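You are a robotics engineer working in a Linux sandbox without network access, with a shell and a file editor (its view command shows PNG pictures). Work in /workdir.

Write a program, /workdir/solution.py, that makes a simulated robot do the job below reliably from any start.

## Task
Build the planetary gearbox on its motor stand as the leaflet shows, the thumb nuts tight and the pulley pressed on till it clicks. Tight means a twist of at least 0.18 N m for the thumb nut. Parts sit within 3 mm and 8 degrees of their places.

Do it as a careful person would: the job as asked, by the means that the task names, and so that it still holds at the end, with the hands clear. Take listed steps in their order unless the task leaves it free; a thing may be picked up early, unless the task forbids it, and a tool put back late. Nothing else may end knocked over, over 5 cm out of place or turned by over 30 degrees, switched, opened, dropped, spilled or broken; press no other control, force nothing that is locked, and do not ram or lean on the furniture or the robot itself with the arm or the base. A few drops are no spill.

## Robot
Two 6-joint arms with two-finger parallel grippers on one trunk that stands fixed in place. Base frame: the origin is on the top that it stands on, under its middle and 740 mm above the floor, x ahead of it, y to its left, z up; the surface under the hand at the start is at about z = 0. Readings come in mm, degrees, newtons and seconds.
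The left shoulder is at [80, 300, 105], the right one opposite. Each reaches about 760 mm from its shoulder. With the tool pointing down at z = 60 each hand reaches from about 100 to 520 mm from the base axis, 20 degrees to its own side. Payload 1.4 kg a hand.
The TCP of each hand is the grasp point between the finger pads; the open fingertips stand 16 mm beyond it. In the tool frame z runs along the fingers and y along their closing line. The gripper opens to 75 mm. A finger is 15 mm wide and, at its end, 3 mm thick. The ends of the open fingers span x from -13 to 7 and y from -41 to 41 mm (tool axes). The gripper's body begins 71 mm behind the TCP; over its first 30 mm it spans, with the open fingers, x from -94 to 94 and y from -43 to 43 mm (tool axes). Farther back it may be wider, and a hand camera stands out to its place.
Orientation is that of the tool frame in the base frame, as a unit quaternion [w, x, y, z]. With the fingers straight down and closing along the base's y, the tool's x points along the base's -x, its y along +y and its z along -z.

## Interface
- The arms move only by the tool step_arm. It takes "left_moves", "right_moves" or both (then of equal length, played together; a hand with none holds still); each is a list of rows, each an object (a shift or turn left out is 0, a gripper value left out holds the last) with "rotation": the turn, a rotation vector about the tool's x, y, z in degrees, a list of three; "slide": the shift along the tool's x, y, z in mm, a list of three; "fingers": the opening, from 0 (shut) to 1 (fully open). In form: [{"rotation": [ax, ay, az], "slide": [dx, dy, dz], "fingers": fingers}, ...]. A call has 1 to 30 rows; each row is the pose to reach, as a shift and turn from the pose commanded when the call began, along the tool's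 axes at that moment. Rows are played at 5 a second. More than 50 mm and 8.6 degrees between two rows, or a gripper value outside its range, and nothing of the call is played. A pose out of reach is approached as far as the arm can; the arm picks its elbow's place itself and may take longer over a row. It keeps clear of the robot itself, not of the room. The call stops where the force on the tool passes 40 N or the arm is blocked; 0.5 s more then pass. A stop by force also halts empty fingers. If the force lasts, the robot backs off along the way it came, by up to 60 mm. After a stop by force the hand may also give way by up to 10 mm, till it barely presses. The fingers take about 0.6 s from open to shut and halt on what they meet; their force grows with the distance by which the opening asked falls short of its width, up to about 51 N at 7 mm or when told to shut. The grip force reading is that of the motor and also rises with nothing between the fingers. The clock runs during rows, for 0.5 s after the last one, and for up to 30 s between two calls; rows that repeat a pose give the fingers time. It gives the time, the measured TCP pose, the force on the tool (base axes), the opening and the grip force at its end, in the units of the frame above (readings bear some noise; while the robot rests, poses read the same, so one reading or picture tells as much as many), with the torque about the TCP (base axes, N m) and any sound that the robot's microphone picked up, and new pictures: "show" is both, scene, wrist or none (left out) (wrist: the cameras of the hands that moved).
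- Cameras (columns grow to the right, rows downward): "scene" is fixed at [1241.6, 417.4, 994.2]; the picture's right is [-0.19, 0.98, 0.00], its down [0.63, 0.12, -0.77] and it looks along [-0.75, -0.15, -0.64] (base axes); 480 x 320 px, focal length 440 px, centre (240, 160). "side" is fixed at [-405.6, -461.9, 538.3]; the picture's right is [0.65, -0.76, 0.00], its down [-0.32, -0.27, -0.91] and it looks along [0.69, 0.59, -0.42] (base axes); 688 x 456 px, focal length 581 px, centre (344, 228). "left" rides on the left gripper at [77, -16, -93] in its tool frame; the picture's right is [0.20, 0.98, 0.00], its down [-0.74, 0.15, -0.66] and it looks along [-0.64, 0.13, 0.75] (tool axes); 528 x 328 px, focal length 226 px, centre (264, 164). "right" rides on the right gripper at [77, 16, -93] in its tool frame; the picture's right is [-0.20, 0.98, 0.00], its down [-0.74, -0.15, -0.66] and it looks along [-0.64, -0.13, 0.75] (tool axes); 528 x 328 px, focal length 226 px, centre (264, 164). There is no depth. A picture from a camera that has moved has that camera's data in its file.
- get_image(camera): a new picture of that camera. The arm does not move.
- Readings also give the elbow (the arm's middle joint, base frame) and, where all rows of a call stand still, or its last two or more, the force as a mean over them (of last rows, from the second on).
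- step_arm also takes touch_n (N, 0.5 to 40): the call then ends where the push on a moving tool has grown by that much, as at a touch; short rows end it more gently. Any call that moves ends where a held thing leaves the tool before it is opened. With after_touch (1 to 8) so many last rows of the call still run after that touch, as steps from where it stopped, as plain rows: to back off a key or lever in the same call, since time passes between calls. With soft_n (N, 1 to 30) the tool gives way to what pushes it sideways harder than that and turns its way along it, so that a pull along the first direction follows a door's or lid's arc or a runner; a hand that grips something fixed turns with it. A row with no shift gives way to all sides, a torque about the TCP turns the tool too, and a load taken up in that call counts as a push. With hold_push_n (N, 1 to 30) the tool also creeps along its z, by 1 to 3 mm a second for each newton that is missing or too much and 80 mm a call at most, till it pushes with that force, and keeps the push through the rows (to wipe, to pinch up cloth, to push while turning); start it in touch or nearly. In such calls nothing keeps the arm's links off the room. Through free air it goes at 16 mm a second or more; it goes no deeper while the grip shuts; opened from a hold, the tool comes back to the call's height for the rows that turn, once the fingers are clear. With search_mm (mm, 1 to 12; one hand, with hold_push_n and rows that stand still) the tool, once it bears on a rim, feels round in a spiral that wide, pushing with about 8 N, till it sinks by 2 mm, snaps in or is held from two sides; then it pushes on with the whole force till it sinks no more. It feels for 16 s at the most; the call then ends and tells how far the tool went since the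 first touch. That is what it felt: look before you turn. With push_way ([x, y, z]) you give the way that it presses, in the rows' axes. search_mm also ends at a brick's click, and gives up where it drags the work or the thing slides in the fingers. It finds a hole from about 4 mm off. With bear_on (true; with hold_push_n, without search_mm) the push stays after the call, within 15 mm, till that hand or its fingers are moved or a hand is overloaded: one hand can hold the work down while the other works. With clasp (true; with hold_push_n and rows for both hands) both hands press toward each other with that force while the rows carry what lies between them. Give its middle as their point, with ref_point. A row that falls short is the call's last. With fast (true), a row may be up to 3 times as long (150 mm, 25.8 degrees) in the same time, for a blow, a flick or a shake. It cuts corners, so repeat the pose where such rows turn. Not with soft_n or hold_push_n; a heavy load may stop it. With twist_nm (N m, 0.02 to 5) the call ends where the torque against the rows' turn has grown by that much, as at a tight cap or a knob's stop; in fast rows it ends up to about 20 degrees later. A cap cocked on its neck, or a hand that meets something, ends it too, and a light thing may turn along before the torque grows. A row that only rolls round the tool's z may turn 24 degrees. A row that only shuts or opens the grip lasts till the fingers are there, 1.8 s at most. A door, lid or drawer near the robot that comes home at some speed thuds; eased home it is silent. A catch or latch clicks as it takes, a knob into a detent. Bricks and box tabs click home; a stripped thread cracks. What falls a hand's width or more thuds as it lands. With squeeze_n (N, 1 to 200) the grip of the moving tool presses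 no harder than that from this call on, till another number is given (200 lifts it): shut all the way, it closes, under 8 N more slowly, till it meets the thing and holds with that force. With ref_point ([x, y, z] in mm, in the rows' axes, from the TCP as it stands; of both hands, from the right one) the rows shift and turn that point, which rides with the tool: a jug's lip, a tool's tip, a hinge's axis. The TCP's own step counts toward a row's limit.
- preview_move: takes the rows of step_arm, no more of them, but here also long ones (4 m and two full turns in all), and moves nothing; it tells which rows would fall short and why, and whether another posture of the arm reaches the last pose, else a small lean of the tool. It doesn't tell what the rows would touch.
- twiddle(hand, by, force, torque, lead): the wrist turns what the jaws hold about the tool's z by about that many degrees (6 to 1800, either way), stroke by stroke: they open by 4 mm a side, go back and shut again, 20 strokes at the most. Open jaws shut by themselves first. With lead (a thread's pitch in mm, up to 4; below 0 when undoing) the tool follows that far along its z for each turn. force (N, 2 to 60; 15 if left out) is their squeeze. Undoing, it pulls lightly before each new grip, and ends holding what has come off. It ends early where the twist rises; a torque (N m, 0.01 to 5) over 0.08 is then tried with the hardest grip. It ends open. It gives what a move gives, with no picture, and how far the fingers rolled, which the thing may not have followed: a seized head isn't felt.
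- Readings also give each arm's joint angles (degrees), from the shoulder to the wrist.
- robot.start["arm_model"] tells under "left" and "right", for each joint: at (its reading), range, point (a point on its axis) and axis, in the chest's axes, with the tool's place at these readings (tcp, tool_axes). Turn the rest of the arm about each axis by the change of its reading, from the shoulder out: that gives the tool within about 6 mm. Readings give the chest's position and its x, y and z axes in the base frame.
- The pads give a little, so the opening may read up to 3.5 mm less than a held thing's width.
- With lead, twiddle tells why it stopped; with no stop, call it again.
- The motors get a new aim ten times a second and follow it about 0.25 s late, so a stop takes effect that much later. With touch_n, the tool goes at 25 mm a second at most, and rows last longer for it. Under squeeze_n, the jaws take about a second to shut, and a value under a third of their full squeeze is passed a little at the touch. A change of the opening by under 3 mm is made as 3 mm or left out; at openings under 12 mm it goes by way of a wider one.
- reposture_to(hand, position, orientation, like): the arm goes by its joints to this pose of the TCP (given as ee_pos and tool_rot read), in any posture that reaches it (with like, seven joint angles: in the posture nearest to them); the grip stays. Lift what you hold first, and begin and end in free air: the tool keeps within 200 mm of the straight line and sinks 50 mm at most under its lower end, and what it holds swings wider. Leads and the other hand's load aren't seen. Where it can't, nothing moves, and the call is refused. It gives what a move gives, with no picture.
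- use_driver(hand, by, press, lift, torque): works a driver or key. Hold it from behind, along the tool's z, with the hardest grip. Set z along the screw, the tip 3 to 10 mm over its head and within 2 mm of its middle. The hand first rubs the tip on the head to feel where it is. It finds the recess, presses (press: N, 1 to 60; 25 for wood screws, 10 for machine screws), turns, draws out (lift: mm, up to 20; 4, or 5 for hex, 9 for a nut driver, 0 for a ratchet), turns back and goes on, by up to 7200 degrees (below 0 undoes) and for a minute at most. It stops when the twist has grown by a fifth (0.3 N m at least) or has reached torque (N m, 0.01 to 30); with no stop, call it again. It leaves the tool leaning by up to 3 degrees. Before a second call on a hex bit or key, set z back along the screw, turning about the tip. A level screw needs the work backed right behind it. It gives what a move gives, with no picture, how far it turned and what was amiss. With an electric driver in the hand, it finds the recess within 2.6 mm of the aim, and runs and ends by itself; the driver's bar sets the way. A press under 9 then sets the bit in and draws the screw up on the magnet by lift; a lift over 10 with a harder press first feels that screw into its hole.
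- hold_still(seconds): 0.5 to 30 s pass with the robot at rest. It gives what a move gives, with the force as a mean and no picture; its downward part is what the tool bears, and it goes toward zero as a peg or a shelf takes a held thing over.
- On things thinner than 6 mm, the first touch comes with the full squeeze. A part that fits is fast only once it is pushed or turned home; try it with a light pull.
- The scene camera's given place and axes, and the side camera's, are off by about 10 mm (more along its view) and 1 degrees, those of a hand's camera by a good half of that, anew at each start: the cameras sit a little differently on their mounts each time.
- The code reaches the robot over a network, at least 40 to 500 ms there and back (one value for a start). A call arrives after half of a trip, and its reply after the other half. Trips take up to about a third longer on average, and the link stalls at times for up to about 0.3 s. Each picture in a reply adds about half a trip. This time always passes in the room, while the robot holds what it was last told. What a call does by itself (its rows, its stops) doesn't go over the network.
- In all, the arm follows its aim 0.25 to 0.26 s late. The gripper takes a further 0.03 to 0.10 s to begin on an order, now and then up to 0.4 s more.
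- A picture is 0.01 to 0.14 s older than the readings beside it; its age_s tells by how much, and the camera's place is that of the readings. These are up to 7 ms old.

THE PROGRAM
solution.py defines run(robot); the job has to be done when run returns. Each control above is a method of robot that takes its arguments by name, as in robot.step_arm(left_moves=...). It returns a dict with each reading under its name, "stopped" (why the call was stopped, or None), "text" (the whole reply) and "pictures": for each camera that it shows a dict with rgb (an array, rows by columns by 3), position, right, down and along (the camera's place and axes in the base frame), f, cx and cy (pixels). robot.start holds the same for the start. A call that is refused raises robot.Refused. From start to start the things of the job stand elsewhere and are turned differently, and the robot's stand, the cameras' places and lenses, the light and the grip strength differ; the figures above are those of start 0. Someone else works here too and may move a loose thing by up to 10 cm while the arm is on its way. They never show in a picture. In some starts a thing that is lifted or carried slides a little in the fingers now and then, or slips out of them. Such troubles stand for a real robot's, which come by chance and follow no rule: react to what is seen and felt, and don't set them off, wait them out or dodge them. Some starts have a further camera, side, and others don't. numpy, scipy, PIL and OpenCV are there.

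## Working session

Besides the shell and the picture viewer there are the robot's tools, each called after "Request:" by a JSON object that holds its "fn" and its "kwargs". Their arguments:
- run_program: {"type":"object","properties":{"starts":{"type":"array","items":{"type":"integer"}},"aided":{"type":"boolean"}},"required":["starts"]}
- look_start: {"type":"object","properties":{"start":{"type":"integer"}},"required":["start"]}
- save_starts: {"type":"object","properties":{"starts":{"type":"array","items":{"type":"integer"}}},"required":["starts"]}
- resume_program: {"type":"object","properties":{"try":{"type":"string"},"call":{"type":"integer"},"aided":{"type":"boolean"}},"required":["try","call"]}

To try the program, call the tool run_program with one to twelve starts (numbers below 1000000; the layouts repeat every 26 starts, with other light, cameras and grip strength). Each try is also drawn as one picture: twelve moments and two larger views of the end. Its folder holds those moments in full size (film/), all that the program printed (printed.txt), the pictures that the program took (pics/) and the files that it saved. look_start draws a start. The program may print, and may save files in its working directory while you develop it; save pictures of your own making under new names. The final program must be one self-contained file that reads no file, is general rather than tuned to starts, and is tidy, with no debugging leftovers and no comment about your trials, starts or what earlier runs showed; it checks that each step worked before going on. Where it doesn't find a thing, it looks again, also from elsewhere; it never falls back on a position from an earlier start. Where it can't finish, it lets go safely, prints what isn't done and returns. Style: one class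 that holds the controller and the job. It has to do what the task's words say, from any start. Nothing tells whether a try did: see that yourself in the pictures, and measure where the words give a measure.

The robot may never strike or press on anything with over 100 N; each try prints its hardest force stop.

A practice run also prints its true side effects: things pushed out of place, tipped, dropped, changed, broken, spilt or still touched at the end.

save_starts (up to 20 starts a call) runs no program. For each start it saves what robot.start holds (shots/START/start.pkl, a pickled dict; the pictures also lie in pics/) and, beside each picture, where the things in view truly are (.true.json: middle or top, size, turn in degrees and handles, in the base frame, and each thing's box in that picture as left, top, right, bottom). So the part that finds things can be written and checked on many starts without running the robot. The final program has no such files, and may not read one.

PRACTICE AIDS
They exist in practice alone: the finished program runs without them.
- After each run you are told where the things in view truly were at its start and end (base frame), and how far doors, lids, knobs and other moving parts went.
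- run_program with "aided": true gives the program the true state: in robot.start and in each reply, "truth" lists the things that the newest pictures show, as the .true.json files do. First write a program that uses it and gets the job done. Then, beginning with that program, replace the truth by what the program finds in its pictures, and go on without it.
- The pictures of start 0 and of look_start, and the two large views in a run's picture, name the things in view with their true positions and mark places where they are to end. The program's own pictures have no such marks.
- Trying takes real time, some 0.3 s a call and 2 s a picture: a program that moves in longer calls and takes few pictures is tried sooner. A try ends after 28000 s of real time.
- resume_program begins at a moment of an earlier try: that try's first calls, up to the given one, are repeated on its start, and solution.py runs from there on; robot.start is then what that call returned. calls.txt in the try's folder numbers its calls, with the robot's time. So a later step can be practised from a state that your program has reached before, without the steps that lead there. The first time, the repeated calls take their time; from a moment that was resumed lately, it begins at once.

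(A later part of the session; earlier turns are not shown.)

```bash
cd /workdir && cat src/f_see.py
```

```text
    # -- seeing

    def picture(self, arm):
        view = make_view(self.robot.get_image(camera=arm.side)['pictures'][arm.side])
        view.read, view.q = arm.read, arm.q
        return view

    def look(self, arm, view=None):
        """Measures all parts that the hand's camera shows and finds new ones; gives those measured."""
        view = view or self.picture(arm)
        view.arm, view.fits = arm, {}
        mask_hand(view, arm.mount, arm.width)
        spheres = self.fixed_spheres(arm)
        centres = apply(inv(self.where(arm) @ arm.mount), spheres[:, :3])
        mask = np.zeros(view.free.shape, np.uint8)
        for centre, radius in zip(centres, spheres[:, 3]):
            if centre[2] > 2 * radius:
                pixel, size = project(view, centre), view.focal * radius * length(centre) ** 0.5 / centre[2] ** 1.5
                cv2.circle(mask, tuple(int(c) for c in pixel), int(size), 1, -1)
        view.free &= mask == 0
        view.labels, arm.mat_colour = colour_labels(view, arm.mat_colour)
        camera = self.where(arm) @ arm.mount
        order = sorted(self.parts, key=lambda p: (p is not arm.load,
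                                                  length(gap(camera, self.where(p))[:3]) / p.shape.radius))
        seen = [part for part in order if self.track(view, part)]
        seen += self.discover(view, seen)
        for pair in itertools.combinations(self.loose(), 2):
            first, second = sorted(pair, key=lambda part: (part is self.stand, part.sharpest))
            if first in self.parts and length(gap(first.T, second.T)[:2]) < min(first.shape.radius, second.shape.radius):
                self.forget(first)
        self.chart(view)
        return [part for part in seen if part in self.parts]

    def blockers(self, view, part, T):
        """The parts that may hide some of this one, with their poses in the camera's frame."""
        def cone(shape, pose_):
            middle = apply(pose_, np.array([[0, 0, shape.height / 2]]))[0]
            return unit(middle), np.hypot(shape.radius, shape.height / 2) / length(middle)

        back = inv(self.where(view.arm) @ view.arm.mount)
        way, size = cone(part.shape, T)
        others = [(other.shape, back @ self.where(other)) for other in self.parts if other is not part]
        return [(shape, B) for shape, B in others if length(cone(shape, B)[0] - way) < size + cone(shape, B)[1]
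                and length(B[:3, 3]) < length(T[:3, 3]) + shape.radius + part.shape.radius + 60]

    def match(self, view, part):
        """Fits a part's model near where it is expected; None where too little of it is in sight."""
        shape = part.shape
        T, J = self.relation(view.arm, part)
        scale = view.focal / length(T[:3, 3])
        if scale < 0.22 or in_sight(view, apply(T, shape.skin))[0].mean() < 0.2:
            return None
        blockers = self.blockers(view, part, T)
        doubt = J @ self.covariance @ J.T + part.slack + np.diag(spread(0.15, 0.15, 0.15, 0.15, 0.15, 0.15))
        turns = [0.]
        if shape.period and not part.turn_known:
            turns = np.arange(0, shape.period, max(7.5, 5 / scale))
            doubt[5] = doubt[:, 5] = 0
            doubt[5, 5] = np.radians(6) ** 2
        every = max(1, round(1 / scale))
        G = np.c_[np.eye(2), -T[:2, 3] / T[2, 3]] @ T[:3, :3] * view.focal / T[2, 3]
        scatter = G @ doubt[:3, :3] @ G.T + np.eye(2)
        reach = int(np.clip(3.5 * np.linalg.eigvalsh(scatter)[1] ** 0.5, 4, 45))
        shifts = np.stack(np.meshgrid(*[np.arange(-reach, reach + 1)] * 2), -1)
        unlikely = 0.008 * (shifts @ inv(scatter) * shifts).sum(-1)

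        def edges(A):
            i = contour(shape, A, every)
            i = i[unhidden(view, A, shape.points[i], [(shape, A)] + blockers)]
            return shape.points[i], shape.ways[i], shape.weights[i] * min(1, 0.6 * scale * every)

        trials = []
        for turn in turns:
            points, ways, weights = edges(T @ place(yaw=turn))
            if len(points) >= 20:
                pixels, normals = edge_pixels(view, T @ place(yaw=turn), points, ways)
                scores = shift_scores(view, pixels, normals, weights, reach) - unlikely
                trials.append((scores.max(), turn, shifts.reshape(-1, 2)[scores.argmax()]))
        fits = []
        for _, turn, shift in sorted(trials, key=lambda trial: -trial[0])[:3]:
            R, back = place(yaw=turn), adjoint(place(yaw=-turn))
            fit = Record(T=T @ pose(doubt[:, :3] @ G.T @ inv(scatter) @ shift) @ R)
            for widths in (2.5 * min(1, scale + 0.3), 1.5), (1.1, 0.8):
                model = edges(fit.T)
                if len(model[0]) < 20:
                    break
                fit = fit_edges(view, fit.T, *model, T @ R, inv(back @ doubt @ back.T), widths)
            else:
                skin = shape.skin[unhidden(view, fit.T, shape.skin, blockers)]
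                labels = view.labels[in_sight(view, apply(fit.T, skin))[1]]
                fit.exposed = len(skin) / len(shape.skin)
                fitting = labels != MAT if part.parent else np.isin(labels, [PLAIN] + KINDRED[shape.colour])
                fit.coloured, fit.pure = np.array([fitting.sum(), (labels == shape.colour).sum()]) / max(len(skin), 1)
                fit.turn, fit.scale, fit.points = turn, scale, model[0]
                fit.good = fit.score > 0.4 and fit.coloured > 0.55 and fit.surprise < 45
                fits.append(fit)
        best = max(fits, key=lambda f: f.score - 0.002 * f.surprise, default=None)
        return best if best and best.exposed > 0.15 else None

    def accept(self, view, part, fit):
        """Takes a fit into the filter, allowing for the errors that all its edges share."""
        shape, ray = part.shape, unit(inv(fit.T)[:3, 3])
        blur = (0.15 + 0.12 / fit.scale) / fit.scale
        shared = np.diag([blur] * 3 + [blur / shape.radius] * 3) ** 2
        shared[:3, :3] += np.outer(ray, ray) * (0.8 * blur * length(fit.T[:3, 3]) / shape.radius) ** 2
        if shape.period and not part.turn_known:
            self.anchor(part, part.parent, fit.turn)
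            self.loosen(part, 0, 0, 0, 0, 0, 10)
            needed = 1.0 if shape.radius < 20 else 0.5
            part.turn_known = fit.scale > needed and fit.exposed > 0.6
        soften = inv(np.eye(6) + fit.info @ shared)
        info, force = soften @ fit.info, soften @ fit.force
        T, J = self.relation(view.arm, part)
        pull = force + info @ gap(T, fit.T)

        def evidence(share):
            doubt = J @ self.covariance @ J.T + share * part.slack
            widened = np.eye(6) + info @ doubt
            return pull @ doubt @ inv(widened) @ pull - np.log(np.linalg.det(widened)) - 6 * (share > 0)

        fit.shifted = max((0, 0.03, 0.2, 1, 5), key=evidence)
        self.covariance[part.span, part.span] += fit.shifted * part.slack
        self.absorb(view.arm, part, fit.T, info, force)
        part.sharpest, part.misses = max(part.sharpest, fit.scale * fit.exposed), 0
        part.scale = fit.scale

    def track(self, view, part):
        """Measures a known part; a loose one that is plainly not where it was is forgotten."""
        if part.parent in self.arms and part.parent is not view.arm:
            return False
        fit = view.fits[part.slot] = self.match(view, part)
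        if fit and fit.good:
            self.accept(view, part, fit)
            return True
        if fit and fit.exposed > 0.6 and fit.scale > 0.5 * min(part.sharpest, 1):
            part.misses += 1
            if part.parent is None and part is not self.stand and (fit.scale > 0.8 or part.misses > 1):
                self.forget(part)
        return False

    def blobs(self, view, seen):
        """The patches on the mat that no measured part explains, nearest first."""
        back = inv(self.where(view.arm) @ view.arm.mount)
        known = outline_mask(view, [apply(back @ self.where(part), part.shape.hull) for part in seen], 2)
        usable, found = view.free & ~known, []
        for mask in [view.labels != MAT] + [view.labels == colour for colour in (RED, ORANGE, YELLOW, BLUE)]:
            mask = np.uint8(mask & usable)
            for outline in cv2.findContours(mask, cv2.RETR_CCOMP, cv2.CHAIN_APPROX_SIMPLE)[0]:
                hull = cv2.convexHull(outline)
                area = cv2.contourArea(hull)
                if not 20 < area < 60000 or cv2.contourArea(outline, True) > 0:
                    continue
                inside = cv2.fillConvexPoly(np.zeros_like(mask), hull, 1)
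                around = (cv2.dilate(inside, np.ones((9, 9), np.uint8)) > cv2.dilate(inside, np.ones((5, 5), np.uint8)))
                if (around & usable & (view.labels == MAT)).sum() < 0.5 * around.sum():
                    continue
                shares = np.bincount(view.labels[(inside & mask) > 0], minlength=6) * (0, 0.6, 1, 1, 1, 1)
                moments = cv2.moments(hull)
                middle = np.array([moments['m10'], moments['m01']]) / area
                found.append(Record(colour=shares.argmax(), middle=middle, hull=hull[:, 0], inside=inside > 0))
        return sorted(found, key=lambda blob: blob.middle[1])

    def discover(self, view, seen):
        """Tries every kind of fitting colour and size on each unexplained patch."""
        new = []
        for blob in self.blobs(view, seen):
            camera = self.where(view.arm) @ view.arm.mount
            rays = unit(np.c_[np.vstack([blob.middle, blob.hull]) - view.centre, [view.focal] * (len(blob.hull) + 1)])
            rays = rays @ camera[:3, :3].T
            if rays[0, 2] > -0.15 or len(self.nodes) >= SLOTS:
                continue
            angle = np.ptp(rays @ unit(np.cross(rays[0], (0, 0, 1))))
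            trials = []
            for kind, shape in self.shapes.items():
                distance = (min(shape.height / 2, 30) - camera[2, 3]) / rays[0, 2]
                size = angle * distance / shape.radius / 2
                spot = place(*(camera[:3, 3] + rays[0] * distance)[:2])
                taken = any(length(gap(self.where(p), spot)[:2]) < p.shape.radius for p in seen + new)
                if blob.colour in KINDRED[shape.colour] and 0.6 < size < 1.35 and not taken:
                    doubt = 2 + 0.02 * distance + 0.15 * shape.radius
                    part = self.trial_part(view, kind, spot, doubt)
                    fit = self.match(view, part)
                    self.forget(part)
                    if fit and fit.good and fit.exposed > 0.6:
                        outline = outline_mask(view, [apply(fit.T, shape.hull[shape.hull[:, 2] <= DECK])]) & view.free
                        overlap = (outline & blob.inside).sum() / (outline | blob.inside).sum()
                        if overlap > 0.55:
                            trials.append((fit.score + overlap + 0.3 * fit.pure, kind, spot, fit))
            if trials:
                new += self.admit(view, *max(trials, key=lambda trial: trial[0])[1:], seen + new)
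        return new

    def trial_part(self, view, kind, spot, doubt):
        """A part on the mat about where the camera's ray meets it, however unsure the camera's pose is."""
        part = self.add_part(kind, spot)
        T = self.relation(view.arm, part)[0]
        ray = unit(inv(T)[:3, 3])
        info = np.zeros((6, 6))
        info[:3, :3] = (np.eye(3) - np.outer(ray, ray)) / doubt ** 2
        self.absorb(view.arm, part, T, info)
        return part

    def admit(self, view, kind, spot, fit, seen):
        """Enters a newly found part in place of any unconfirmed one that it overlaps."""
        if kind == 'stand' and self.stand:
            if self.stand in seen or fit.scale < 0.5:
                return []
            part = self.stand
            fit.turn = wrap(yaw_of(spot) + fit.turn - yaw_of(part.T), 120)
            fit = self.refind_stand(view, spot, fit.turn)
            if not fit:
                return []
        else:
            part = self.add_part(kind, spot)
        self.accept(view, part, fit)
        for other in self.loose():
            if other is not part and other not in seen and other is not self.stand and \
                    length(gap(other.T, part.T)[:2]) < max(other.shape.radius, part.shape.radius) + 8:
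                if other.sharpest > 1.5 * fit.scale and not other.misses and kind != 'stand':
                    self.forget(part)
                    return []
                self.forget(other)
        if kind == 'stand':
            self.stand = part
        return [part]

    def refind_stand(self, view, spot, turn):
        """Fits the stand, with all that is on it, at a spot that it has been moved to."""
        before, covariance = self.stand.T, self.covariance.copy()
        self.stand.T = place(*spot[:2, 3], yaw=yaw_of(before) + turn)
        self.reset(self.stand, spread(15, 15, 0.05, 0.05, 0.05, 8))
        fit = self.match(view, self.stand)
        if fit and fit.good:
            return fit
        self.stand.T, self.covariance = before, covariance
        return None

    def chart(self, view):
        """Notes where the picture shows the mat; the hands keep over it, away from walls and the leaflet."""
        back = inv(self.where(view.arm) @ view.arm.mount)
        cells = apply(back, GRID.reshape(-1, 3)).reshape(GRID.shape)
        shown, pixels = in_sight(view, cells)
        hulls = [apply(back @ self.where(part), part.shape.hull) for part in self.parts]
        shown &= ~outline_mask(view, [h for h in hulls if h[:, 2].min() > 10], 2)[pixels]
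        scale = view.focal / length(cells) * shown
        better = (scale > 0.2) & (scale > 0.8 * self.sharpness)
        self.mat[better] = (view.labels[pixels] == MAT)[better]
        self.sharpness, self.searched = np.maximum(self.sharpness, scale), np.maximum(self.searched, scale)
        clear = self.mat | (length(GRID) < 90)
        for spot, radius in [(arm.foot, 130) for arm in self.arms] + [(p.T, p.shape.radius + 15) for p in self.loose()]:
            clear |= length(GRID - spot[:3, 3]) < radius
        clear = cv2.morphologyEx(np.uint8(clear), cv2.MORPH_CLOSE, cv2.getStructuringElement(cv2.MORPH_ELLIPSE, (13, 13)))
        outside, inside = (cv2.distanceTransform(mask, cv2.DIST_L2, 5) for mask in (1 - clear, clear))
        self.off_mat = CELL * (outside - inside)
```

```bash
cd /workdir && cat src/g_move.py src/h_find.py
```

```text
    # -- the arms' commands

    @staticmethod
    def read_pose(reply, side):
        w, x, y, z = reply[side + '_tool_rot']
        return pose(np.r_[reply[side + '_ee_pos'], Rotation.from_quat([x, y, z, w]).as_rotvec()])

    def set_reading(self, arm, read, near):
        """Takes a new reading; the farther the arm has moved, the less its last small error tells."""
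        before = self.tool(arm, arm.q)
        arm.read, arm.q = read, solve_joints(arm, read, near, arm.low - 12, arm.high + 5, rounds=4)[0]
        moved = gap(before, self.tool(arm, arm.q))
        kept = np.exp(-(length(moved[:3]) + 0.3) / 120 - length(moved[3:]) / 0.6)
        self.covariance[arm.span] *= kept
        self.covariance[:, arm.span] *= kept
        self.loosen(arm, *np.sqrt(1 - kept ** 2) * np.array([0.6, 0.6, 0.5, 0.22, 0.22, 0.22]))
        arm.T = pose(kept * gap(np.eye(4), arm.T))

    def note(self, reply):
        self.reply = reply
        for arm in self.arms:
            self.set_reading(arm, self.read_pose(reply, arm.side), np.array(reply[arm.side + '_joint angles'])[JOINTS])
            arm.width = reply[arm.side + '_width']

    def aimed(self, arm):
        """The joint angles that the arm was last told."""
        return solve_joints(arm, arm.command, arm.q, arm.low - 12, arm.high + 5, rounds=8)[0]

    def play(self, arm, path, opening=None, **options):
        """Plays joint angles, one to a row, with one opening or one for each; tells whether they all ran."""
        poses = chain(arm, np.clip(path, arm.low + 0.4, arm.high - 0.4))[:, 5] @ arm.home
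        poses, sources = within_row_limits(arm.command, poses, 3 if options.get('fast') else 1)
        self.active = arm
        for first in range(0, len(poses), 30):
            rows = [dict(slide=step[:3].tolist(), rotation=np.degrees(step[3:]).tolist())
                    for step in gap(arm.command, poses[first:first + 30])]
            if opening is not None:
                shares = np.clip(np.broadcast_to(opening, len(path)) / FULL_OPENING, 0, 1)
                rows = [dict(row, fingers=float(shares[i])) for row, i in zip(rows, sources[first:])]
            self.note(self.robot.step_arm(**{arm.side + '_moves': rows}, **options))
            self.heard += str(self.reply.get('heard') or '')
            arm.command = poses[first:first + 30][-1]
            if self.reply['stopped'] or any('out of reach' in key for key in self.reply):
                arm.command = arm.read
                return False
        return True

    def fingers(self, arm, opening, **options):
        self.play(arm, self.aimed(arm)[None], opening, **options)

    def jiggle(self, arm, q):
        """Joint swings as large as the joints' friction, so directed that the fingertips stay put."""
        J = joint_twists(arm, self.links(arm, q), apply(self.tool(arm, q), TIP[None])[0])
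        swings = np.array(list(itertools.product((1, -1), repeat=6))) * FRICTION
        return swings[length(swings @ J.T * (1, 1, 0.5, 50, 50, 30)).argmin()]

    def glide(self, arm, goal, speed=3., calm=12, shake=2.4, free=True, opening=None, strict=True):
        """Goes straight to a tool pose, at speed mm a row, jiggling the joints so that friction doesn't hold them.

        The jiggle fades over calm rows. In free air, what is left of the error is the command's own.
        """
        start = self.aimed(arm)
        T = self.tool(arm, start)
        step = gap(T, goal)
        count = int(np.clip(np.ceil(max(length(step[:3]), 120 * length(step[3:])) / speed), 1, 30 - calm))
        goals = T @ pose(np.linspace(0, 1, count + 1)[1:, None] * step)
        path, miss = self.joints(arm, goals, start)
        if miss.max() > 2 and strict:
            raise RuntimeError('a short straight move is out of reach')
        if miss.max() > 2:
            path = self.joints(arm, goals, start, firmness=20.)[0]
        path = np.vstack([path, np.repeat(path[-1:], calm, 0)])
        swing = np.r_[0.5, np.ones(count - 1), np.linspace(1, 0.3, calm - 1), 0] * (-1) ** np.arange(len(path))
        if not self.play(arm, path + shake * swing[:, None] * self.jiggle(arm, start), opening):
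            raise RuntimeError('the arm was stopped: %s' % self.reply['stopped'])
        if free and calm >= 8:
            left = gap(arm.command, arm.read)
            arm.command = arm.command @ pose(left * (0.4 if length(left[:3]) < 1.5 else min(0.8, 5 / length(left[:3]))))

    def pushing(self, arm, force):
        """What to add to the joints' commands for the fingertips to push straight down with this force."""
        J = joint_twists(arm, self.links(arm, arm.q), apply(self.where(arm), PINCH[None])[0])
        return np.degrees(-force * J[2] / STIFFNESS)

    def raise_by(self, arm, height, speed=4.):
        self.glide(arm, place(z=height) @ self.where(arm), speed, calm=1, strict=False)

    # -- room to move

    def arm_spheres(self, arm, q):
        """Spheres round the upper arm (4), the forearm (4), the wrist (2), the gripper and the camera."""
        links, p = self.links(arm, q), arm.pivots
        parts = [(1, np.linspace(p[1], p[2], 5)[1:]), (2, np.linspace(p[2], p[3], 5)[1:]), (3, p[4:5]), (4, p[5:])]
        hand = np.vstack([GRIPPER, [*arm.mount[:3, 3], 21]])
        centres = [apply(links[..., link, :, :], points) for link, points in parts]
        centres.append(apply(self.tool(arm, q), hand[:, :3]))
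        return np.concatenate(centres, -2), np.r_[[42] * 10, hand[:, 3]]

    def other(self, arm):
        return self.arms[arm is self.arms[0]]

    def fixed_spheres(self, arm, berth=0., alone=False):
        """What of the robot stands still while this arm moves, with a berth round it; alone, as if it had made way."""
        other = self.other(arm)
        own, far = (np.array([[*a.foot[:2, 3], z, r] for z, r in ((20, 42), (50, 42), (100, 52))]) for a in (arm, other))
        if alone:
            rest = np.array([[*other.foot[:2, 3], z, 70] for z in range(150, 400, 50)])
        else:
            tips = finger_spheres(round(other.width))[::6]
            rest = np.vstack([np.column_stack(self.arm_spheres(other, other.q)),
                              np.c_[apply(self.where(other), tips[:, :3]), tips[:, 3] + 5]])
        return np.vstack([own, MAST + (0, 0, 0, berth / 3), np.vstack([far, rest]) + (0, 0, 0, berth)])

    def room(self, arm, qs, opening, skip=None, alone=False):
        """For each posture, the arm's clearance (up to 25 mm) and how far it stands out over the mat's edge."""
        centres, radii = self.arm_spheres(arm, qs)
        hand = finger_spheres(round(opening))
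        if arm.load and arm.load is not skip:
            held = apply(arm.load.T, arm.load.shape.sparse)
            hand = np.vstack([hand, np.c_[held, np.full(len(held), 0.5)]])
        upper = centres[:, :4]
        centres = np.concatenate([centres[:, 5:], apply(self.tool(arm, qs), hand[:, :3])], 1)
        radii = np.r_[radii[5:], hand[:, 3]]
        clear = np.minimum(((centres[..., 2] - radii) * np.where(radii < 5, 2, 1)).min(1), 25)
        overhang = np.maximum((self.off_mat[cell_of(centres)] + radii).max(1), 0)
        fixed = self.fixed_spheres(arm, 24, alone)
        some = np.r_[:len(GRIPPER) + 6, len(GRIPPER) + 6:len(radii):5]
        apart = length(centres[:, some, None] - fixed[:, :3]) - fixed[:, 3] - radii[some, None]
        clear = np.minimum(clear, apart.min((1, 2)))
        apart = length(centres[:, some[5:], None] - upper[:, None]) - 32 - radii[some[5:], None]
        clear = np.minimum(clear, apart.min((1, 2)))
        for part in self.parts:
            if part is not skip and part.parent not in self.arms:
                local, shape = apply(inv(self.where(part)), centres), part.shape
                near = length(local - np.clip(local, shape.low, shape.high)) - radii < clear[:, None]
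                row, column = np.nonzero(near)
                distances = shape.tree.query(local[near], distance_upper_bound=70)[0] - radii[column]
                np.minimum.at(clear, row, distances)
        return clear, overhang

    def first_guess(self, arm, goals):
        wrist = apply(goals, np.array([[-44., 0, -200]]))[..., 0, :2] - arm.foot[:2, 3]
        heading = np.degrees(np.arctan2(wrist[..., 1], wrist[..., 0]))
        roll = wrap(np.degrees(np.arctan2(-goals[..., 0, 1], goals[..., 1, 1])) - heading, 360)
        q = np.zeros(heading.shape + (6,)) + (0, 20, 85, 65, 90, 0)
        q[..., 0], q[..., 5] = heading * np.sign(arm.axes[0, 2]), roll * np.sign(arm.axes[5, 2])
        return q

    def rate(self, arm, goals, lifts, opening, skip=None, least=0.3):
        """How awkward it is to go down to each tool pose from the lifts above it, and the joint angles on top."""
        costs, q = np.zeros(len(goals)), self.first_guess(arm, goals)
        stretch = length(goals[:, :2, 3] - arm.foot[:2, 3]) / 450
        costs[stretch > 1.7] = np.inf
        for lift in lifts:
            i = np.nonzero(np.isfinite(costs))[0]
            if len(i):
                q[i], miss = self.joints(arm, place(z=lift) @ goals[i], q[i], margin=2.5)
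                costs[i[miss > 0.5]] = np.inf
                i = i[miss <= 0.5]
            if len(i):
                clear, overhang = self.room(arm, q[i], opening, skip, alone=True)
                to_limit = np.minimum(q[i] - arm.low, arm.high - q[i])
                cost = (np.maximum(1 - to_limit / (10, 10, 25, 8, 25, 20), 0) ** 2).sum(1) * 3
                cost += np.maximum(7 - clear, 0) ** 2 / 4 + (overhang / 25) ** 2 + ((q[i, 4] - 90) / 40) ** 2
                costs[i] = np.where(clear < least, np.inf, np.maximum(costs[i], cost))
        return costs + stretch ** 4, q

    def drawn_in(self, arm, heading):
        return np.array([heading, -25., 112., 82., 90., 0.])

    def way_points(self, arm, q):
        """Postures above this one, some drawn in towards the arm's foot."""
        T = self.tool(arm, q)
        inward = unit(arm.foot[:2, 3] - T[:2, 3])
        shifts = np.array([[*inward * back, up] for back, up in
                           ((0, 20), (0, 45), (0, 80), (0, 120), (0, 165), (70, 50), (70, 150), (160, 100), (-50, 60))])
        above = self.joints(arm, place(*shifts.T) @ T, q, margin=3, firmness=25., rounds=12)[0]
        return np.vstack([above, self.drawn_in(arm, q[0]), (q[0], 0, 75, 72, 90, 0)])

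    def steps_between(self, arm, a, b, shift, turn):
        """Joint angles from a (left out) to b, at most so many mm and degrees apart."""
        poses = chain(arm, np.linspace(a, b, 9))[:, 5] @ arm.home
        steps = gap(poses[:-1], poses[1:])
        count = 8 * max(length(steps[:, :3]).max() / shift, np.degrees(length(steps[:, 3:])).max() / turn)
        return np.linspace(a, b, int(np.ceil(max(count, np.abs(a - b).max() / turn / 1.5, 1))) + 1)[1:]

    def route(self, arm, start, goal, opening):
        """The corners of a short way in joint space that keeps clear of everything."""
        points = np.vstack([start, goal, self.way_points(arm, start), self.way_points(arm, goal)])
        tips = apply(self.tool(arm, points), TIP[None])[:, 0]
        costs = length(tips[:, None] - tips) / 3 + length(points[:, None] - points) + 10
        tight = self.room(arm, points[:2], opening)[0]
        checked = np.zeros(costs.shape, bool)
        for _ in range(150):
            before = dijkstra(costs, indices=0, return_predecessors=True)[1]
            if before[1] < 0:
                break
            corners = [1]
            while corners[0]:
                corners.insert(0, before[corners[0]])
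            legs = [(a, b) for a, b in zip(corners, corners[1:]) if not checked[a, b]]
            if not legs:
                return points[corners]
            for a, b in legs:
                qs = self.steps_between(arm, points[a], points[b], 10, 4)
                clear, overhang = self.room(arm, qs, opening)
                from_ends = length(apply(self.tool(arm, qs), TIP[None]) - tips[:2])
                wanted = np.minimum((tight + 0.15 * from_ends).min(1) - 1, 16)
                lack = np.maximum(wanted - clear, 0)
                extra = 15 * lack.max() + 2 * lack.sum() + overhang.max() + 0.05 * overhang.sum()
                blocked = (clear < min(tight.min() - 1, 2)).any()
                costs[a, b] = costs[b, a] = 0 if blocked else costs[a, b] + extra
                checked[a, b] = checked[b, a] = True
        raise RuntimeError('no clear way was found for the %s arm' % arm.side)

    def travel(self, arm, goal, opening=None):
        """Goes to joint angles by a clear way, easing round its corners."""
        if opening is not None and abs(opening - arm.width) > 3:
            corners = self.route(arm, self.aimed(arm), goal, max(opening, arm.width))
        else:
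            corners = self.route(arm, self.aimed(arm), goal, arm.width)
        path = []
        for a, b in zip(corners, corners[1:]):
            leg = self.steps_between(arm, a, b, 40, 7.8)
            path += [(2 * a + leg[0]) / 3, *(leg[:-1] + (leg[0] - a) / 3), (2 * b + np.vstack([a, leg])[-2]) / 3, b]
        if not self.play(arm, np.array(path + [goal]), opening):
            raise RuntimeError('the arm was stopped: %s' % self.reply['stopped'])

    def go(self, arm, goal, near=None, opening=None, **options):
        """Goes to a tool pose and settles there."""
        step = gap(self.where(arm), goal)
        if length(step[:3]) > 25 or length(step[3:]) > 0.15:
            q, miss = self.joints(arm, goal, self.first_guess(arm, goal) if near is None else near)
            if miss > 2:
                raise RuntimeError('a place is out of reach')
            self.make_way(arm, q)
            self.travel(arm, q, opening)
        self.glide(arm, goal, opening=opening, **options)

    def make_way(self, arm, goal):
        """Draws the other arm in and turns it away, unless it is well clear of this one's goal."""
        other = self.other(arm)
        qs = np.array([other.q] + [self.drawn_in(other, heading) for heading in np.arange(-135, 136, 15)])
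        centres, radii = self.arm_spheres(other, qs)
        needed, sizes = self.arm_spheres(arm, np.linspace(arm.q, goal, 5))
        apart = (length(centres[:, None, :, None] - needed[:, None]) - radii[:, None] - sizes).min((1, 2, 3))
        clear, overhang = self.room(other, qs, other.width)
        costs = overhang + 10 * np.maximum(20 - clear, 0) + np.maximum(110 - apart, 0) + 0.1 * np.abs(qs - other.q).max(1)
        costs[0] += 50 * (np.abs(other.q - self.drawn_in(other, other.q[0])).max() > 8) - 10
        if costs.argmin():
            self.travel(other, qs[costs.argmin()])
    # -- finding the parts

    def wake(self):
        """Lifts both hands, finds how each camera sits on its hand and takes a first look."""
        for arm in self.arms:
            first = make_view(self.robot.start['pictures'][arm.side])
            shots, q, first.read, first.q = [(first, arm.width)], arm.q, arm.read, arm.q
            lifted = self.joints(arm, place(x=-10, z=50) @ self.where(arm), q, margin=3, firmness=25.)[0]
            for goal, opening in (lifted, 42), (self.drawn_in(arm, q[0]), 14):
                self.play(arm, np.vstack([self.steps_between(arm, self.aimed(arm), goal, 20, 5), [goal] * 4]), opening)
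                shots.append((self.picture(arm), arm.width))
            arm.mount = find_mount(shots, arm.told)
            arm.shots = shots
        for arm in self.arms:
            for view, arm.width in arm.shots:
                self.set_reading(arm, view.read, view.q)
                self.look(arm, view)
            arm.sight = view
            del arm.shots

    def lookouts(self, arm):
        """Postures from which the camera overlooks the mat, near the arm's foot and farther out."""
        postures = [self.drawn_in(arm, 0)[1:4], (5, 88, 76), (32, 60, 62), (55, 35, 52)]
        return np.array([[heading, *posture, 90, 0] for heading in np.arange(-140, 141, 20) for posture in postures], float)

    def look_elsewhere(self, wanted_scale, near=None):
        """Looks from where most of the mat shows more sharply than so far; False where nothing is left."""
        cells, searched = GRID[::3, ::3].reshape(-1, 3), self.searched[::3, ::3].ravel()
        reach = np.min([length(cells - arm.foot[:3, 3]) for arm in self.arms], 0)
        worth = np.where(self.sharpness > 0.2, self.off_mat < 0, 0.3)[::3, ::3].ravel() * np.clip((800 - reach) / 200, 0, 1)
        if near is not None:
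            worth = worth * (1 + 8 * np.exp(-(length(cells - near) / 150) ** 2))
        options = []
        for arm in self.arms:
            qs = self.lookouts(arm)
            qs = qs[[(arm.side, *q) not in self.spent for q in qs]]
            clear, overhang = self.room(arm, np.vstack([qs, arm.q]), 14)
            qs = qs[(clear[:-1] > 15) & (overhang[:-1] < max(15, overhang[-1] - 15))]
            seen = apply(inv(self.tool(arm, qs) @ arm.mount), cells)
            scale = np.minimum(arm.sight.focal / length(seen), wanted_scale) * in_sight(arm.sight, seen)[0]
            gains = (np.maximum(scale ** 3 - searched ** 3, 0) * worth).sum(1) / wanted_scale ** 3
            options += [(gain / (1 + np.abs(q - arm.q).max() / 150), arm, q) for gain, q in zip(gains, qs)]
        gain, arm, q = max(options, key=lambda option: option[0], default=(0, None, None))
        if gain < 3:
            return False
        self.spent.add((arm.side, *q))
        self.make_way(arm, q)
        self.travel(arm, q, 14)
        self.look(arm)
        return True

    def survey(self):
        for _ in range(24):
            complete = all(len(self.loose(kind)) >= shape.count for kind, shape in self.shapes.items())
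            if (complete and len(self.spent) >= 6) or not self.look_elsewhere(0.6):
                break
        if not self.stand:
            raise RuntimeError('the motor stand was not found')
        self.built = [self.stand]
```

```bash
cd /workdir && cat src/i_hand.py
```

```text
    # -- taking a part

    def weigh_seat(self, seat):
        """Notes for each arm and grip how much more awkward than the best it is to seat the part held so or alike."""
        costs = {}
        for arm, hold in itertools.product(self.arms, self.holds[seat.kind]):
            goals = self.where(seat.parent) @ seat.T @ hold.T
            least = np.full(len(goals), np.inf)
            np.minimum.at(least, hold.alike, self.rate(arm, goals, seat.lifts, hold.width + 3)[0])
            costs[arm.side, hold.width] = least[hold.alike] + (hold.tilt / 12) ** 2 + hold.cost
        best = min(costs, key=lambda key: costs[key].min())
        if not np.isfinite(costs[best].min()):
            raise RuntimeError('the seat of the %s is out of reach' % seat.kind)
        seat.costs = {key: cost - costs[best].min() for key, cost in costs.items()}
        seat.builder = self.arms[best[0] == 'right']

    def plan_grip(self, part, seat, arms, at=None):
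        """The best arm and grip for a part; direct tells whether it can be seated without being set down."""
        plans = []
        for arm, hold in itertools.product(arms, self.holds[part.kind]):
            goals = (self.where(part) if at is None else at) @ hold.T
            costs, qs = self.rate(arm, goals, (0, hold.depth + 20), hold.opening, part)
            onward = seat.costs[arm.side, hold.width]
            costs += np.minimum(onward, seat.detour) + hold.cost + (hold.tilt / 30) ** 2
            costs += np.abs(qs - arm.q).max(1) / 100
            for failed in seat.failed_grips:
                costs += 6 * np.exp(-length(gap(failed, goals) / (30, 30, 10, 0.5, 0.5, 0.5)) ** 2)
            i = costs.argmin()
            plans.append(Record(cost=costs[i], arm=arm, part=part, hold=hold, T=hold.T[i], q=qs[i],
                                direct=onward[i] <= seat.detour))
        return min(plans, key=lambda plan: plan.cost)

    def find(self, kind):
        """The loose parts of a kind, looking round for them where none is known."""
        for scale in 0.6, 0.6, 0.8:
            while not self.loose(kind) and self.look_elsewhere(scale):
                pass
            if self.loose(kind):
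                return self.loose(kind)
            self.searched[:], self.spent = 0, set()
        raise RuntimeError('no %s was found' % kind)

    def approach(self, plan, seat):
        """Brings the open hand just over the part, looking on the way; gives the plan as it then stands."""
        arm, part = plan.arm, plan.part
        for _ in range(4):
            before = self.where(part)
            self.go(arm, place(z=plan.hold.depth + 20) @ before @ plan.T, plan.q, plan.hold.opening, calm=2, speed=5)
            if part not in self.look(arm):
                raise RuntimeError('the %s is not where it was seen' % part.kind)
            moved = gap(before, self.where(part))
            if length(moved[:3]) < 8 and length(moved[3:]) < 0.1:
                break
            plan = self.plan_grip(part, seat, [arm])
            if not np.isfinite(plan.cost):
                raise RuntimeError('the %s cannot be gripped' % part.kind)
        for calm in 8, 12, 16, 20:
            self.go(arm, place(z=plan.hold.depth + 5) @ self.where(part) @ plan.T, plan.q, plan.hold.opening, calm=calm)
            if part not in self.look(arm):
                raise RuntimeError('the %s is not where it was seen' % part.kind)
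            miss = gap(place(z=plan.hold.depth + 5) @ self.where(part) @ plan.T, self.where(arm))
            if calm > 8: self.trace('settle', miss)
            if length(miss[:3] * (1, 1, 0.6)) < 2 + calm / 8 and length(miss[3:]) < 0.05:
                return plan
        raise RuntimeError('the hand does not settle over the %s' % part.kind)

    def grasp(self, plan):
        """Goes down round the part, shuts the fingers, measures how the part lies in them and lifts it."""
        arm, part = plan.arm, plan.part
        goal = self.where(part) @ plan.T
        for allowed in 1.5, 2, 2.5:
            self.glide(arm, goal, calm=10)
            if allowed > 1.5: self.trace('down', gap(goal, self.where(arm)))
            if self.where(arm)[2, 3] - goal[2, 3] < allowed:
                break
        else:
            raise RuntimeError('the fingers did not get down round the %s' % part.kind)
        self.fingers(arm, 0)
        if not -4.5 < arm.width - plan.hold.width < 2:
            raise RuntimeError('the fingers did not take the %s as planned' % part.kind)
        self.loosen(part, 1, 1, 0.1, 0.3, 0.3, 3)
        self.look(arm)
        self.anchor(part, arm)
        arm.load, arm.grip_width = part, arm.width
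        slides = adjoint(inv(part.T) @ place(*PINCH))
        part.slack = slides @ np.diag(spread(2, 0.3, 2, 1, 4, 1)) @ slides.T
        self.raise_by(arm, plan.hold.depth + 18, speed=5)

    def watch(self, arm):
        """Measures the held part and what lies beyond it."""
        part = arm.load
        if arm.width < arm.grip_width - 5:
            raise RuntimeError('the %s slipped out of the fingers' % part.kind)
        seen = self.look(arm)
        if part not in seen:
            raise RuntimeError('the %s is not seen in the fingers' % part.kind)
        return seen

    def let_go(self, arm, parent):
        """Eases off, opens the fingers and draws them up clear of the part."""
        part = arm.load
        depth = part.shape.height - (inv(part.T) @ place(*TIP))[2, 3]
        self.play(arm, np.array([arm.q] * 2))
        opening = next((arm.width + more for more in (14, 11, 8)
                        if self.room(arm, arm.q[None], arm.width + more, part)[0] > 1.5), arm.width + 5.5)
        self.anchor(part, parent)
        arm.load, part.slack = None, IN_SEAT if parent else ON_MAT
        self.fingers(arm, opening)
        self.raise_by(arm, depth + 14, speed=3)

    def free_spots(self, part):
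        """Places on the mat with room round them for the part and the fingers."""
        cells = GRID[::3, ::3].reshape(-1, 3)
        room = -self.off_mat[cell_of(cells)] - part.shape.radius
        for other in self.loose():
            room = np.minimum(room, length(cells - other.T[:3, 3]) - other.shape.radius - part.shape.radius)
        for spot, radius in [(arm.foot[:3, 3], 130) for arm in self.arms] + [(np.zeros(3), 80)]:
            room = np.minimum(room, length(cells - spot) - radius - part.shape.radius)
        usable = (room > 12) & self.mat[cell_of(cells)] & (self.sharpness[cell_of(cells)] > 0.4)
        return cells[usable], room[usable]

    def set_aside(self, arm, seat):
        """Puts the held part down where it can be taken anew with a better grip, or by the other arm."""
        part, builder = arm.load, seat.builder
        spots, room = self.free_spots(part)
        costs = sum(((length(spots - a.foot[:3, 3]) - 280) / 100) ** 2 for a in (arm, builder, builder))
        costs += (np.maximum(45 - room, 0) / 10) ** 2
        options = []
        for i in costs.argsort()[:60]:
            places = place(*spots[i], np.arange(0, 360, 15))
            rates, qs = self.rate(arm, places @ inv(part.T), (0, 30), arm.width + 10, part)
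            if np.isfinite(rates.min()):
                at = places[rates.argmin()]
                again = self.plan_grip(part, seat, [builder], at)
                options.append((rates.min() + again.cost + 5 * (not again.direct), at, qs[rates.argmin()]))
            if len(options) > 5:
                break
        if not options:
            raise RuntimeError('there is no room to put the %s down' % part.kind)
        _, at, q = min(options, key=lambda option: option[0])
        self.go(arm, place(z=30) @ at @ inv(part.T), q, calm=6)
        self.watch(arm)
        self.glide(arm, place(z=-2) @ at @ inv(part.T), calm=8, free=False)
        self.let_go(arm, None)
        self.lay_flat(part)
        self.look(arm)

    def lay_flat(self, part):
        part.T = place(*part.T[:2, 3], yaw=yaw_of(part.T))
        self.reset(part, spread(8, 8, 0.05, 0.05, 0.05, 4))

    def fetch(self, seat):
        """Takes a part for the seat into a hand that can seat it; gives that arm."""
        self.weigh_seat(seat)
        while True:
            parts = [seat.part] if seat.part in self.parts else self.find(seat.kind)
            plan = min((self.plan_grip(part, seat, self.arms) for part in parts), key=lambda p: p.cost)
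            if not np.isfinite(plan.cost):
                raise RuntimeError('the %s is out of reach' % seat.kind)
            seat.failed_grips.append(self.where(plan.part) @ plan.T)
            plan = self.approach(plan, seat)
            self.grasp(plan)
            seat.failed_grips.pop()
            seat.part = plan.part
            if plan.direct:
                return plan.arm
            self.set_aside(plan.arm, seat)
            seat.detour *= 2
            if seat.detour > 200:
                raise RuntimeError('no grip lets the %s be seated' % seat.kind)

    # -- seating a part

    def misfit(self, part, seat):
        """How far a part is from its seat, in the seat's axes."""
        return gap(self.where(seat.parent) @ seat.T, self.where(part))

    def over(self, arm, seat, lift):
        """The tool pose that holds the part so high over its seat."""
        return self.where(seat.parent) @ seat.T @ place(z=lift) @ inv(arm.load.T)

    def bring(self, arm, seat):
        """Carries the held part over its seat, turned in the handiest of the ways that fit."""
        part = arm.load
        turned = seat.T @ place(yaw=np.arange(0, 360, part.shape.period or 15))
        costs, qs = self.rate(arm, self.where(seat.parent) @ turned @ inv(part.T), seat.lifts,
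                              arm.width + 3, part, least=-3)
        best = (costs + np.abs(qs - arm.q).max(1) / 200).argmin()
        if not np.isfinite(costs[best]):
            raise RuntimeError('the %s cannot be seated as it is held' % part.kind)
        seat.T = turned[best]
        self.go(arm, self.over(arm, seat, seat.entry + HOVER), qs[best], calm=3)
        self.watch(arm)

    def line_up(self, arm, seat):
        for attempt in range(5):
            self.glide(arm, self.over(arm, seat, seat.entry + 3), calm=14)
            self.watch(arm)
            miss = self.misfit(arm.load, seat)
            self.trace('line up', miss)
            if length(miss[:2]) < 0.35 + 0.1 * attempt and length(miss[3:]) < 0.015 + 0.005 * attempt:
                return

    def wriggle(self, arm, seat, lift, radius, twist):
        """Presses lightly towards a height while the part circles and turns to and fro; gives its height then."""
        phase = np.linspace(0, 1, 30)
        size = np.minimum(phase * 1.4, 5 * (1 - phase))
        x, y = polar(radius * size, 360 * 3.3 * phase + self.random.uniform(0, 360)).T
        turns = twist * np.minimum(1, 3 * size) * np.sin(2 * np.pi * 2 * phase)
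        goals = self.where(seat.parent) @ seat.T @ place(x, y, lift, turns) @ inv(arm.load.T)
        path = self.joints(arm, goals, arm.q)[0]
        swing = 1.8 * np.minimum(1, 5 * (1 - phase)) * (-1) ** np.arange(30)
        self.play(arm, path + swing[:, None] * self.jiggle(arm, arm.q))
        return self.misfit(arm.load, seat)[2]

    def sink(self, arm, seat):
        """Lowers the lined-up part in short stages, working it past what it catches on."""
        height, lowest = self.misfit(arm.load, seat)[2], seat.release - 3
        self.loosen(self.stand, 0.3, 0.3, 0, 0, 0, 0.3)
        while True:
            lift = max(min(height - 8, seat.entry - 5), lowest)
            allowed = max(lift + 2.5, seat.release + 1.2)
            self.glide(arm, self.over(arm, seat, lift), speed=1.5, calm=6, free=False)
            height = self.misfit(arm.load, seat)[2]
            self.trace('sink %.1f' % lift, self.misfit(arm.load, seat))
            for radius, twist in (1.2, 3), (2.2, 6):
                if height > allowed:
                    height = self.wriggle(arm, seat, lift, radius, twist * min(1, 20 / arm.load.shape.radius))
                    self.trace('wriggle', self.misfit(arm.load, seat))
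            if height > allowed or lift == lowest:
                return

    def press(self, arm, goal):
        """Pushes ever harder straight down towards a tool pose, and eases off; tells whether something clicked."""
        self.heard, clicked = '', False
        q = self.joints(arm, goal, arm.q)[0]
        self.play(arm, np.linspace(self.aimed(arm), q, int(length(gap(arm.command, goal)[:3]) / 4) + 2)[1:])
        for forces in (5, 10, 15, 19), (23, 27), (31, 34), (37, 37), (40, 40):
            ran = self.play(arm, q + np.outer(forces, self.pushing(arm, 1)))
            self.trace('press %s %s' % (self.reply[arm.side + '_ft_force'], arm.read[:3, 3].round(1)))
            clicked = 'click' in self.heard or 'snap' in self.heard
            if clicked or not ran or self.reply[arm.side + '_ft_force'][2] > 35:
                break
        self.play(arm, np.array([(self.aimed(arm) + arm.q) / 2, arm.q]))
        return clicked

    def insert(self, arm, seat):
        """Puts the held part into its seat and lets go of it."""
        part = arm.load
        self.bring(arm, seat)
        for _ in range(3):
            self.line_up(arm, seat)
            self.sink(arm, seat)
            if seat.kind == 'pulley' and self.misfit(part, seat)[2] < seat.release + 1.5:
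                seat.clicked = self.press(arm, self.over(arm, seat, 0))
            self.watch(arm)
            self.trace('seen', self.misfit(part, seat))
            if self.misfit(part, seat)[2] < seat.release + 1.5 or seat.clicked:
                break
        else:
            raise RuntimeError('the %s does not go into its seat' % part.kind)
        seat.placed = True
        self.let_go(arm, seat.parent)
        if seat.kind == 'bearing':
            part.T = seat.T @ place(z=12)
            self.reset(part, spread(0.4, 0.4, 5, 0.7, 0.7, 0.01))
        self.loosen(part, 0.3, 0.3, 0.7, 0.7, 0.7, 2)
        self.look(arm)
        self.trace('free', self.misfit(part, seat))

    def push_home(self, seat):
        """Presses a part on the output shaft down with a fingertip on either side of the shaft."""
        part, opening = seat.part, 22.
        self.anchor(part, seat.parent, yaw_of(seat.T) - yaw_of(part.T))
        grips = np.array([place(z=part.shape.height, yaw=turn) @ leant(tilt) @ place(-np.clip(tilt, -5, 5), 0, -TIP[2])
                          for turn in range(0, 360, 15) for tilt in TILTS])
        options = []
        for arm in self.arms:
            costs, qs = self.rate(arm, self.where(part) @ grips, (2, 20), opening, part)
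            costs += (tilt_of(grips @ DOWN) / 12) ** 2 + np.abs(qs - arm.q).max(1) / 100
            options.append((costs.min(), arm, grips[costs.argmin()], qs[costs.argmin()]))
        cost, arm, grip, q = min(options, key=lambda option: option[0])
        if not np.isfinite(cost):
            raise RuntimeError('the %s cannot be pressed home' % part.kind)
        for lift in 20, 4:
            self.go(arm, place(z=lift) @ self.where(part) @ grip, q, opening)
            self.look(arm)
        seat.clicked = self.press(arm, self.where(seat.parent) @ seat.T @ grip)
        height = gap(self.where(seat.parent) @ seat.T @ grip, self.where(arm))[2]
        self.raise_by(arm, 26)
        part.T = seat.T @ place(z=max(-height, 0))
        self.reset(part, spread(0.4, 0.4, 2, 0.7, 0.7, 0.01))
        self.look(arm)
        self.trace('pushed', self.misfit(part, seat))
```

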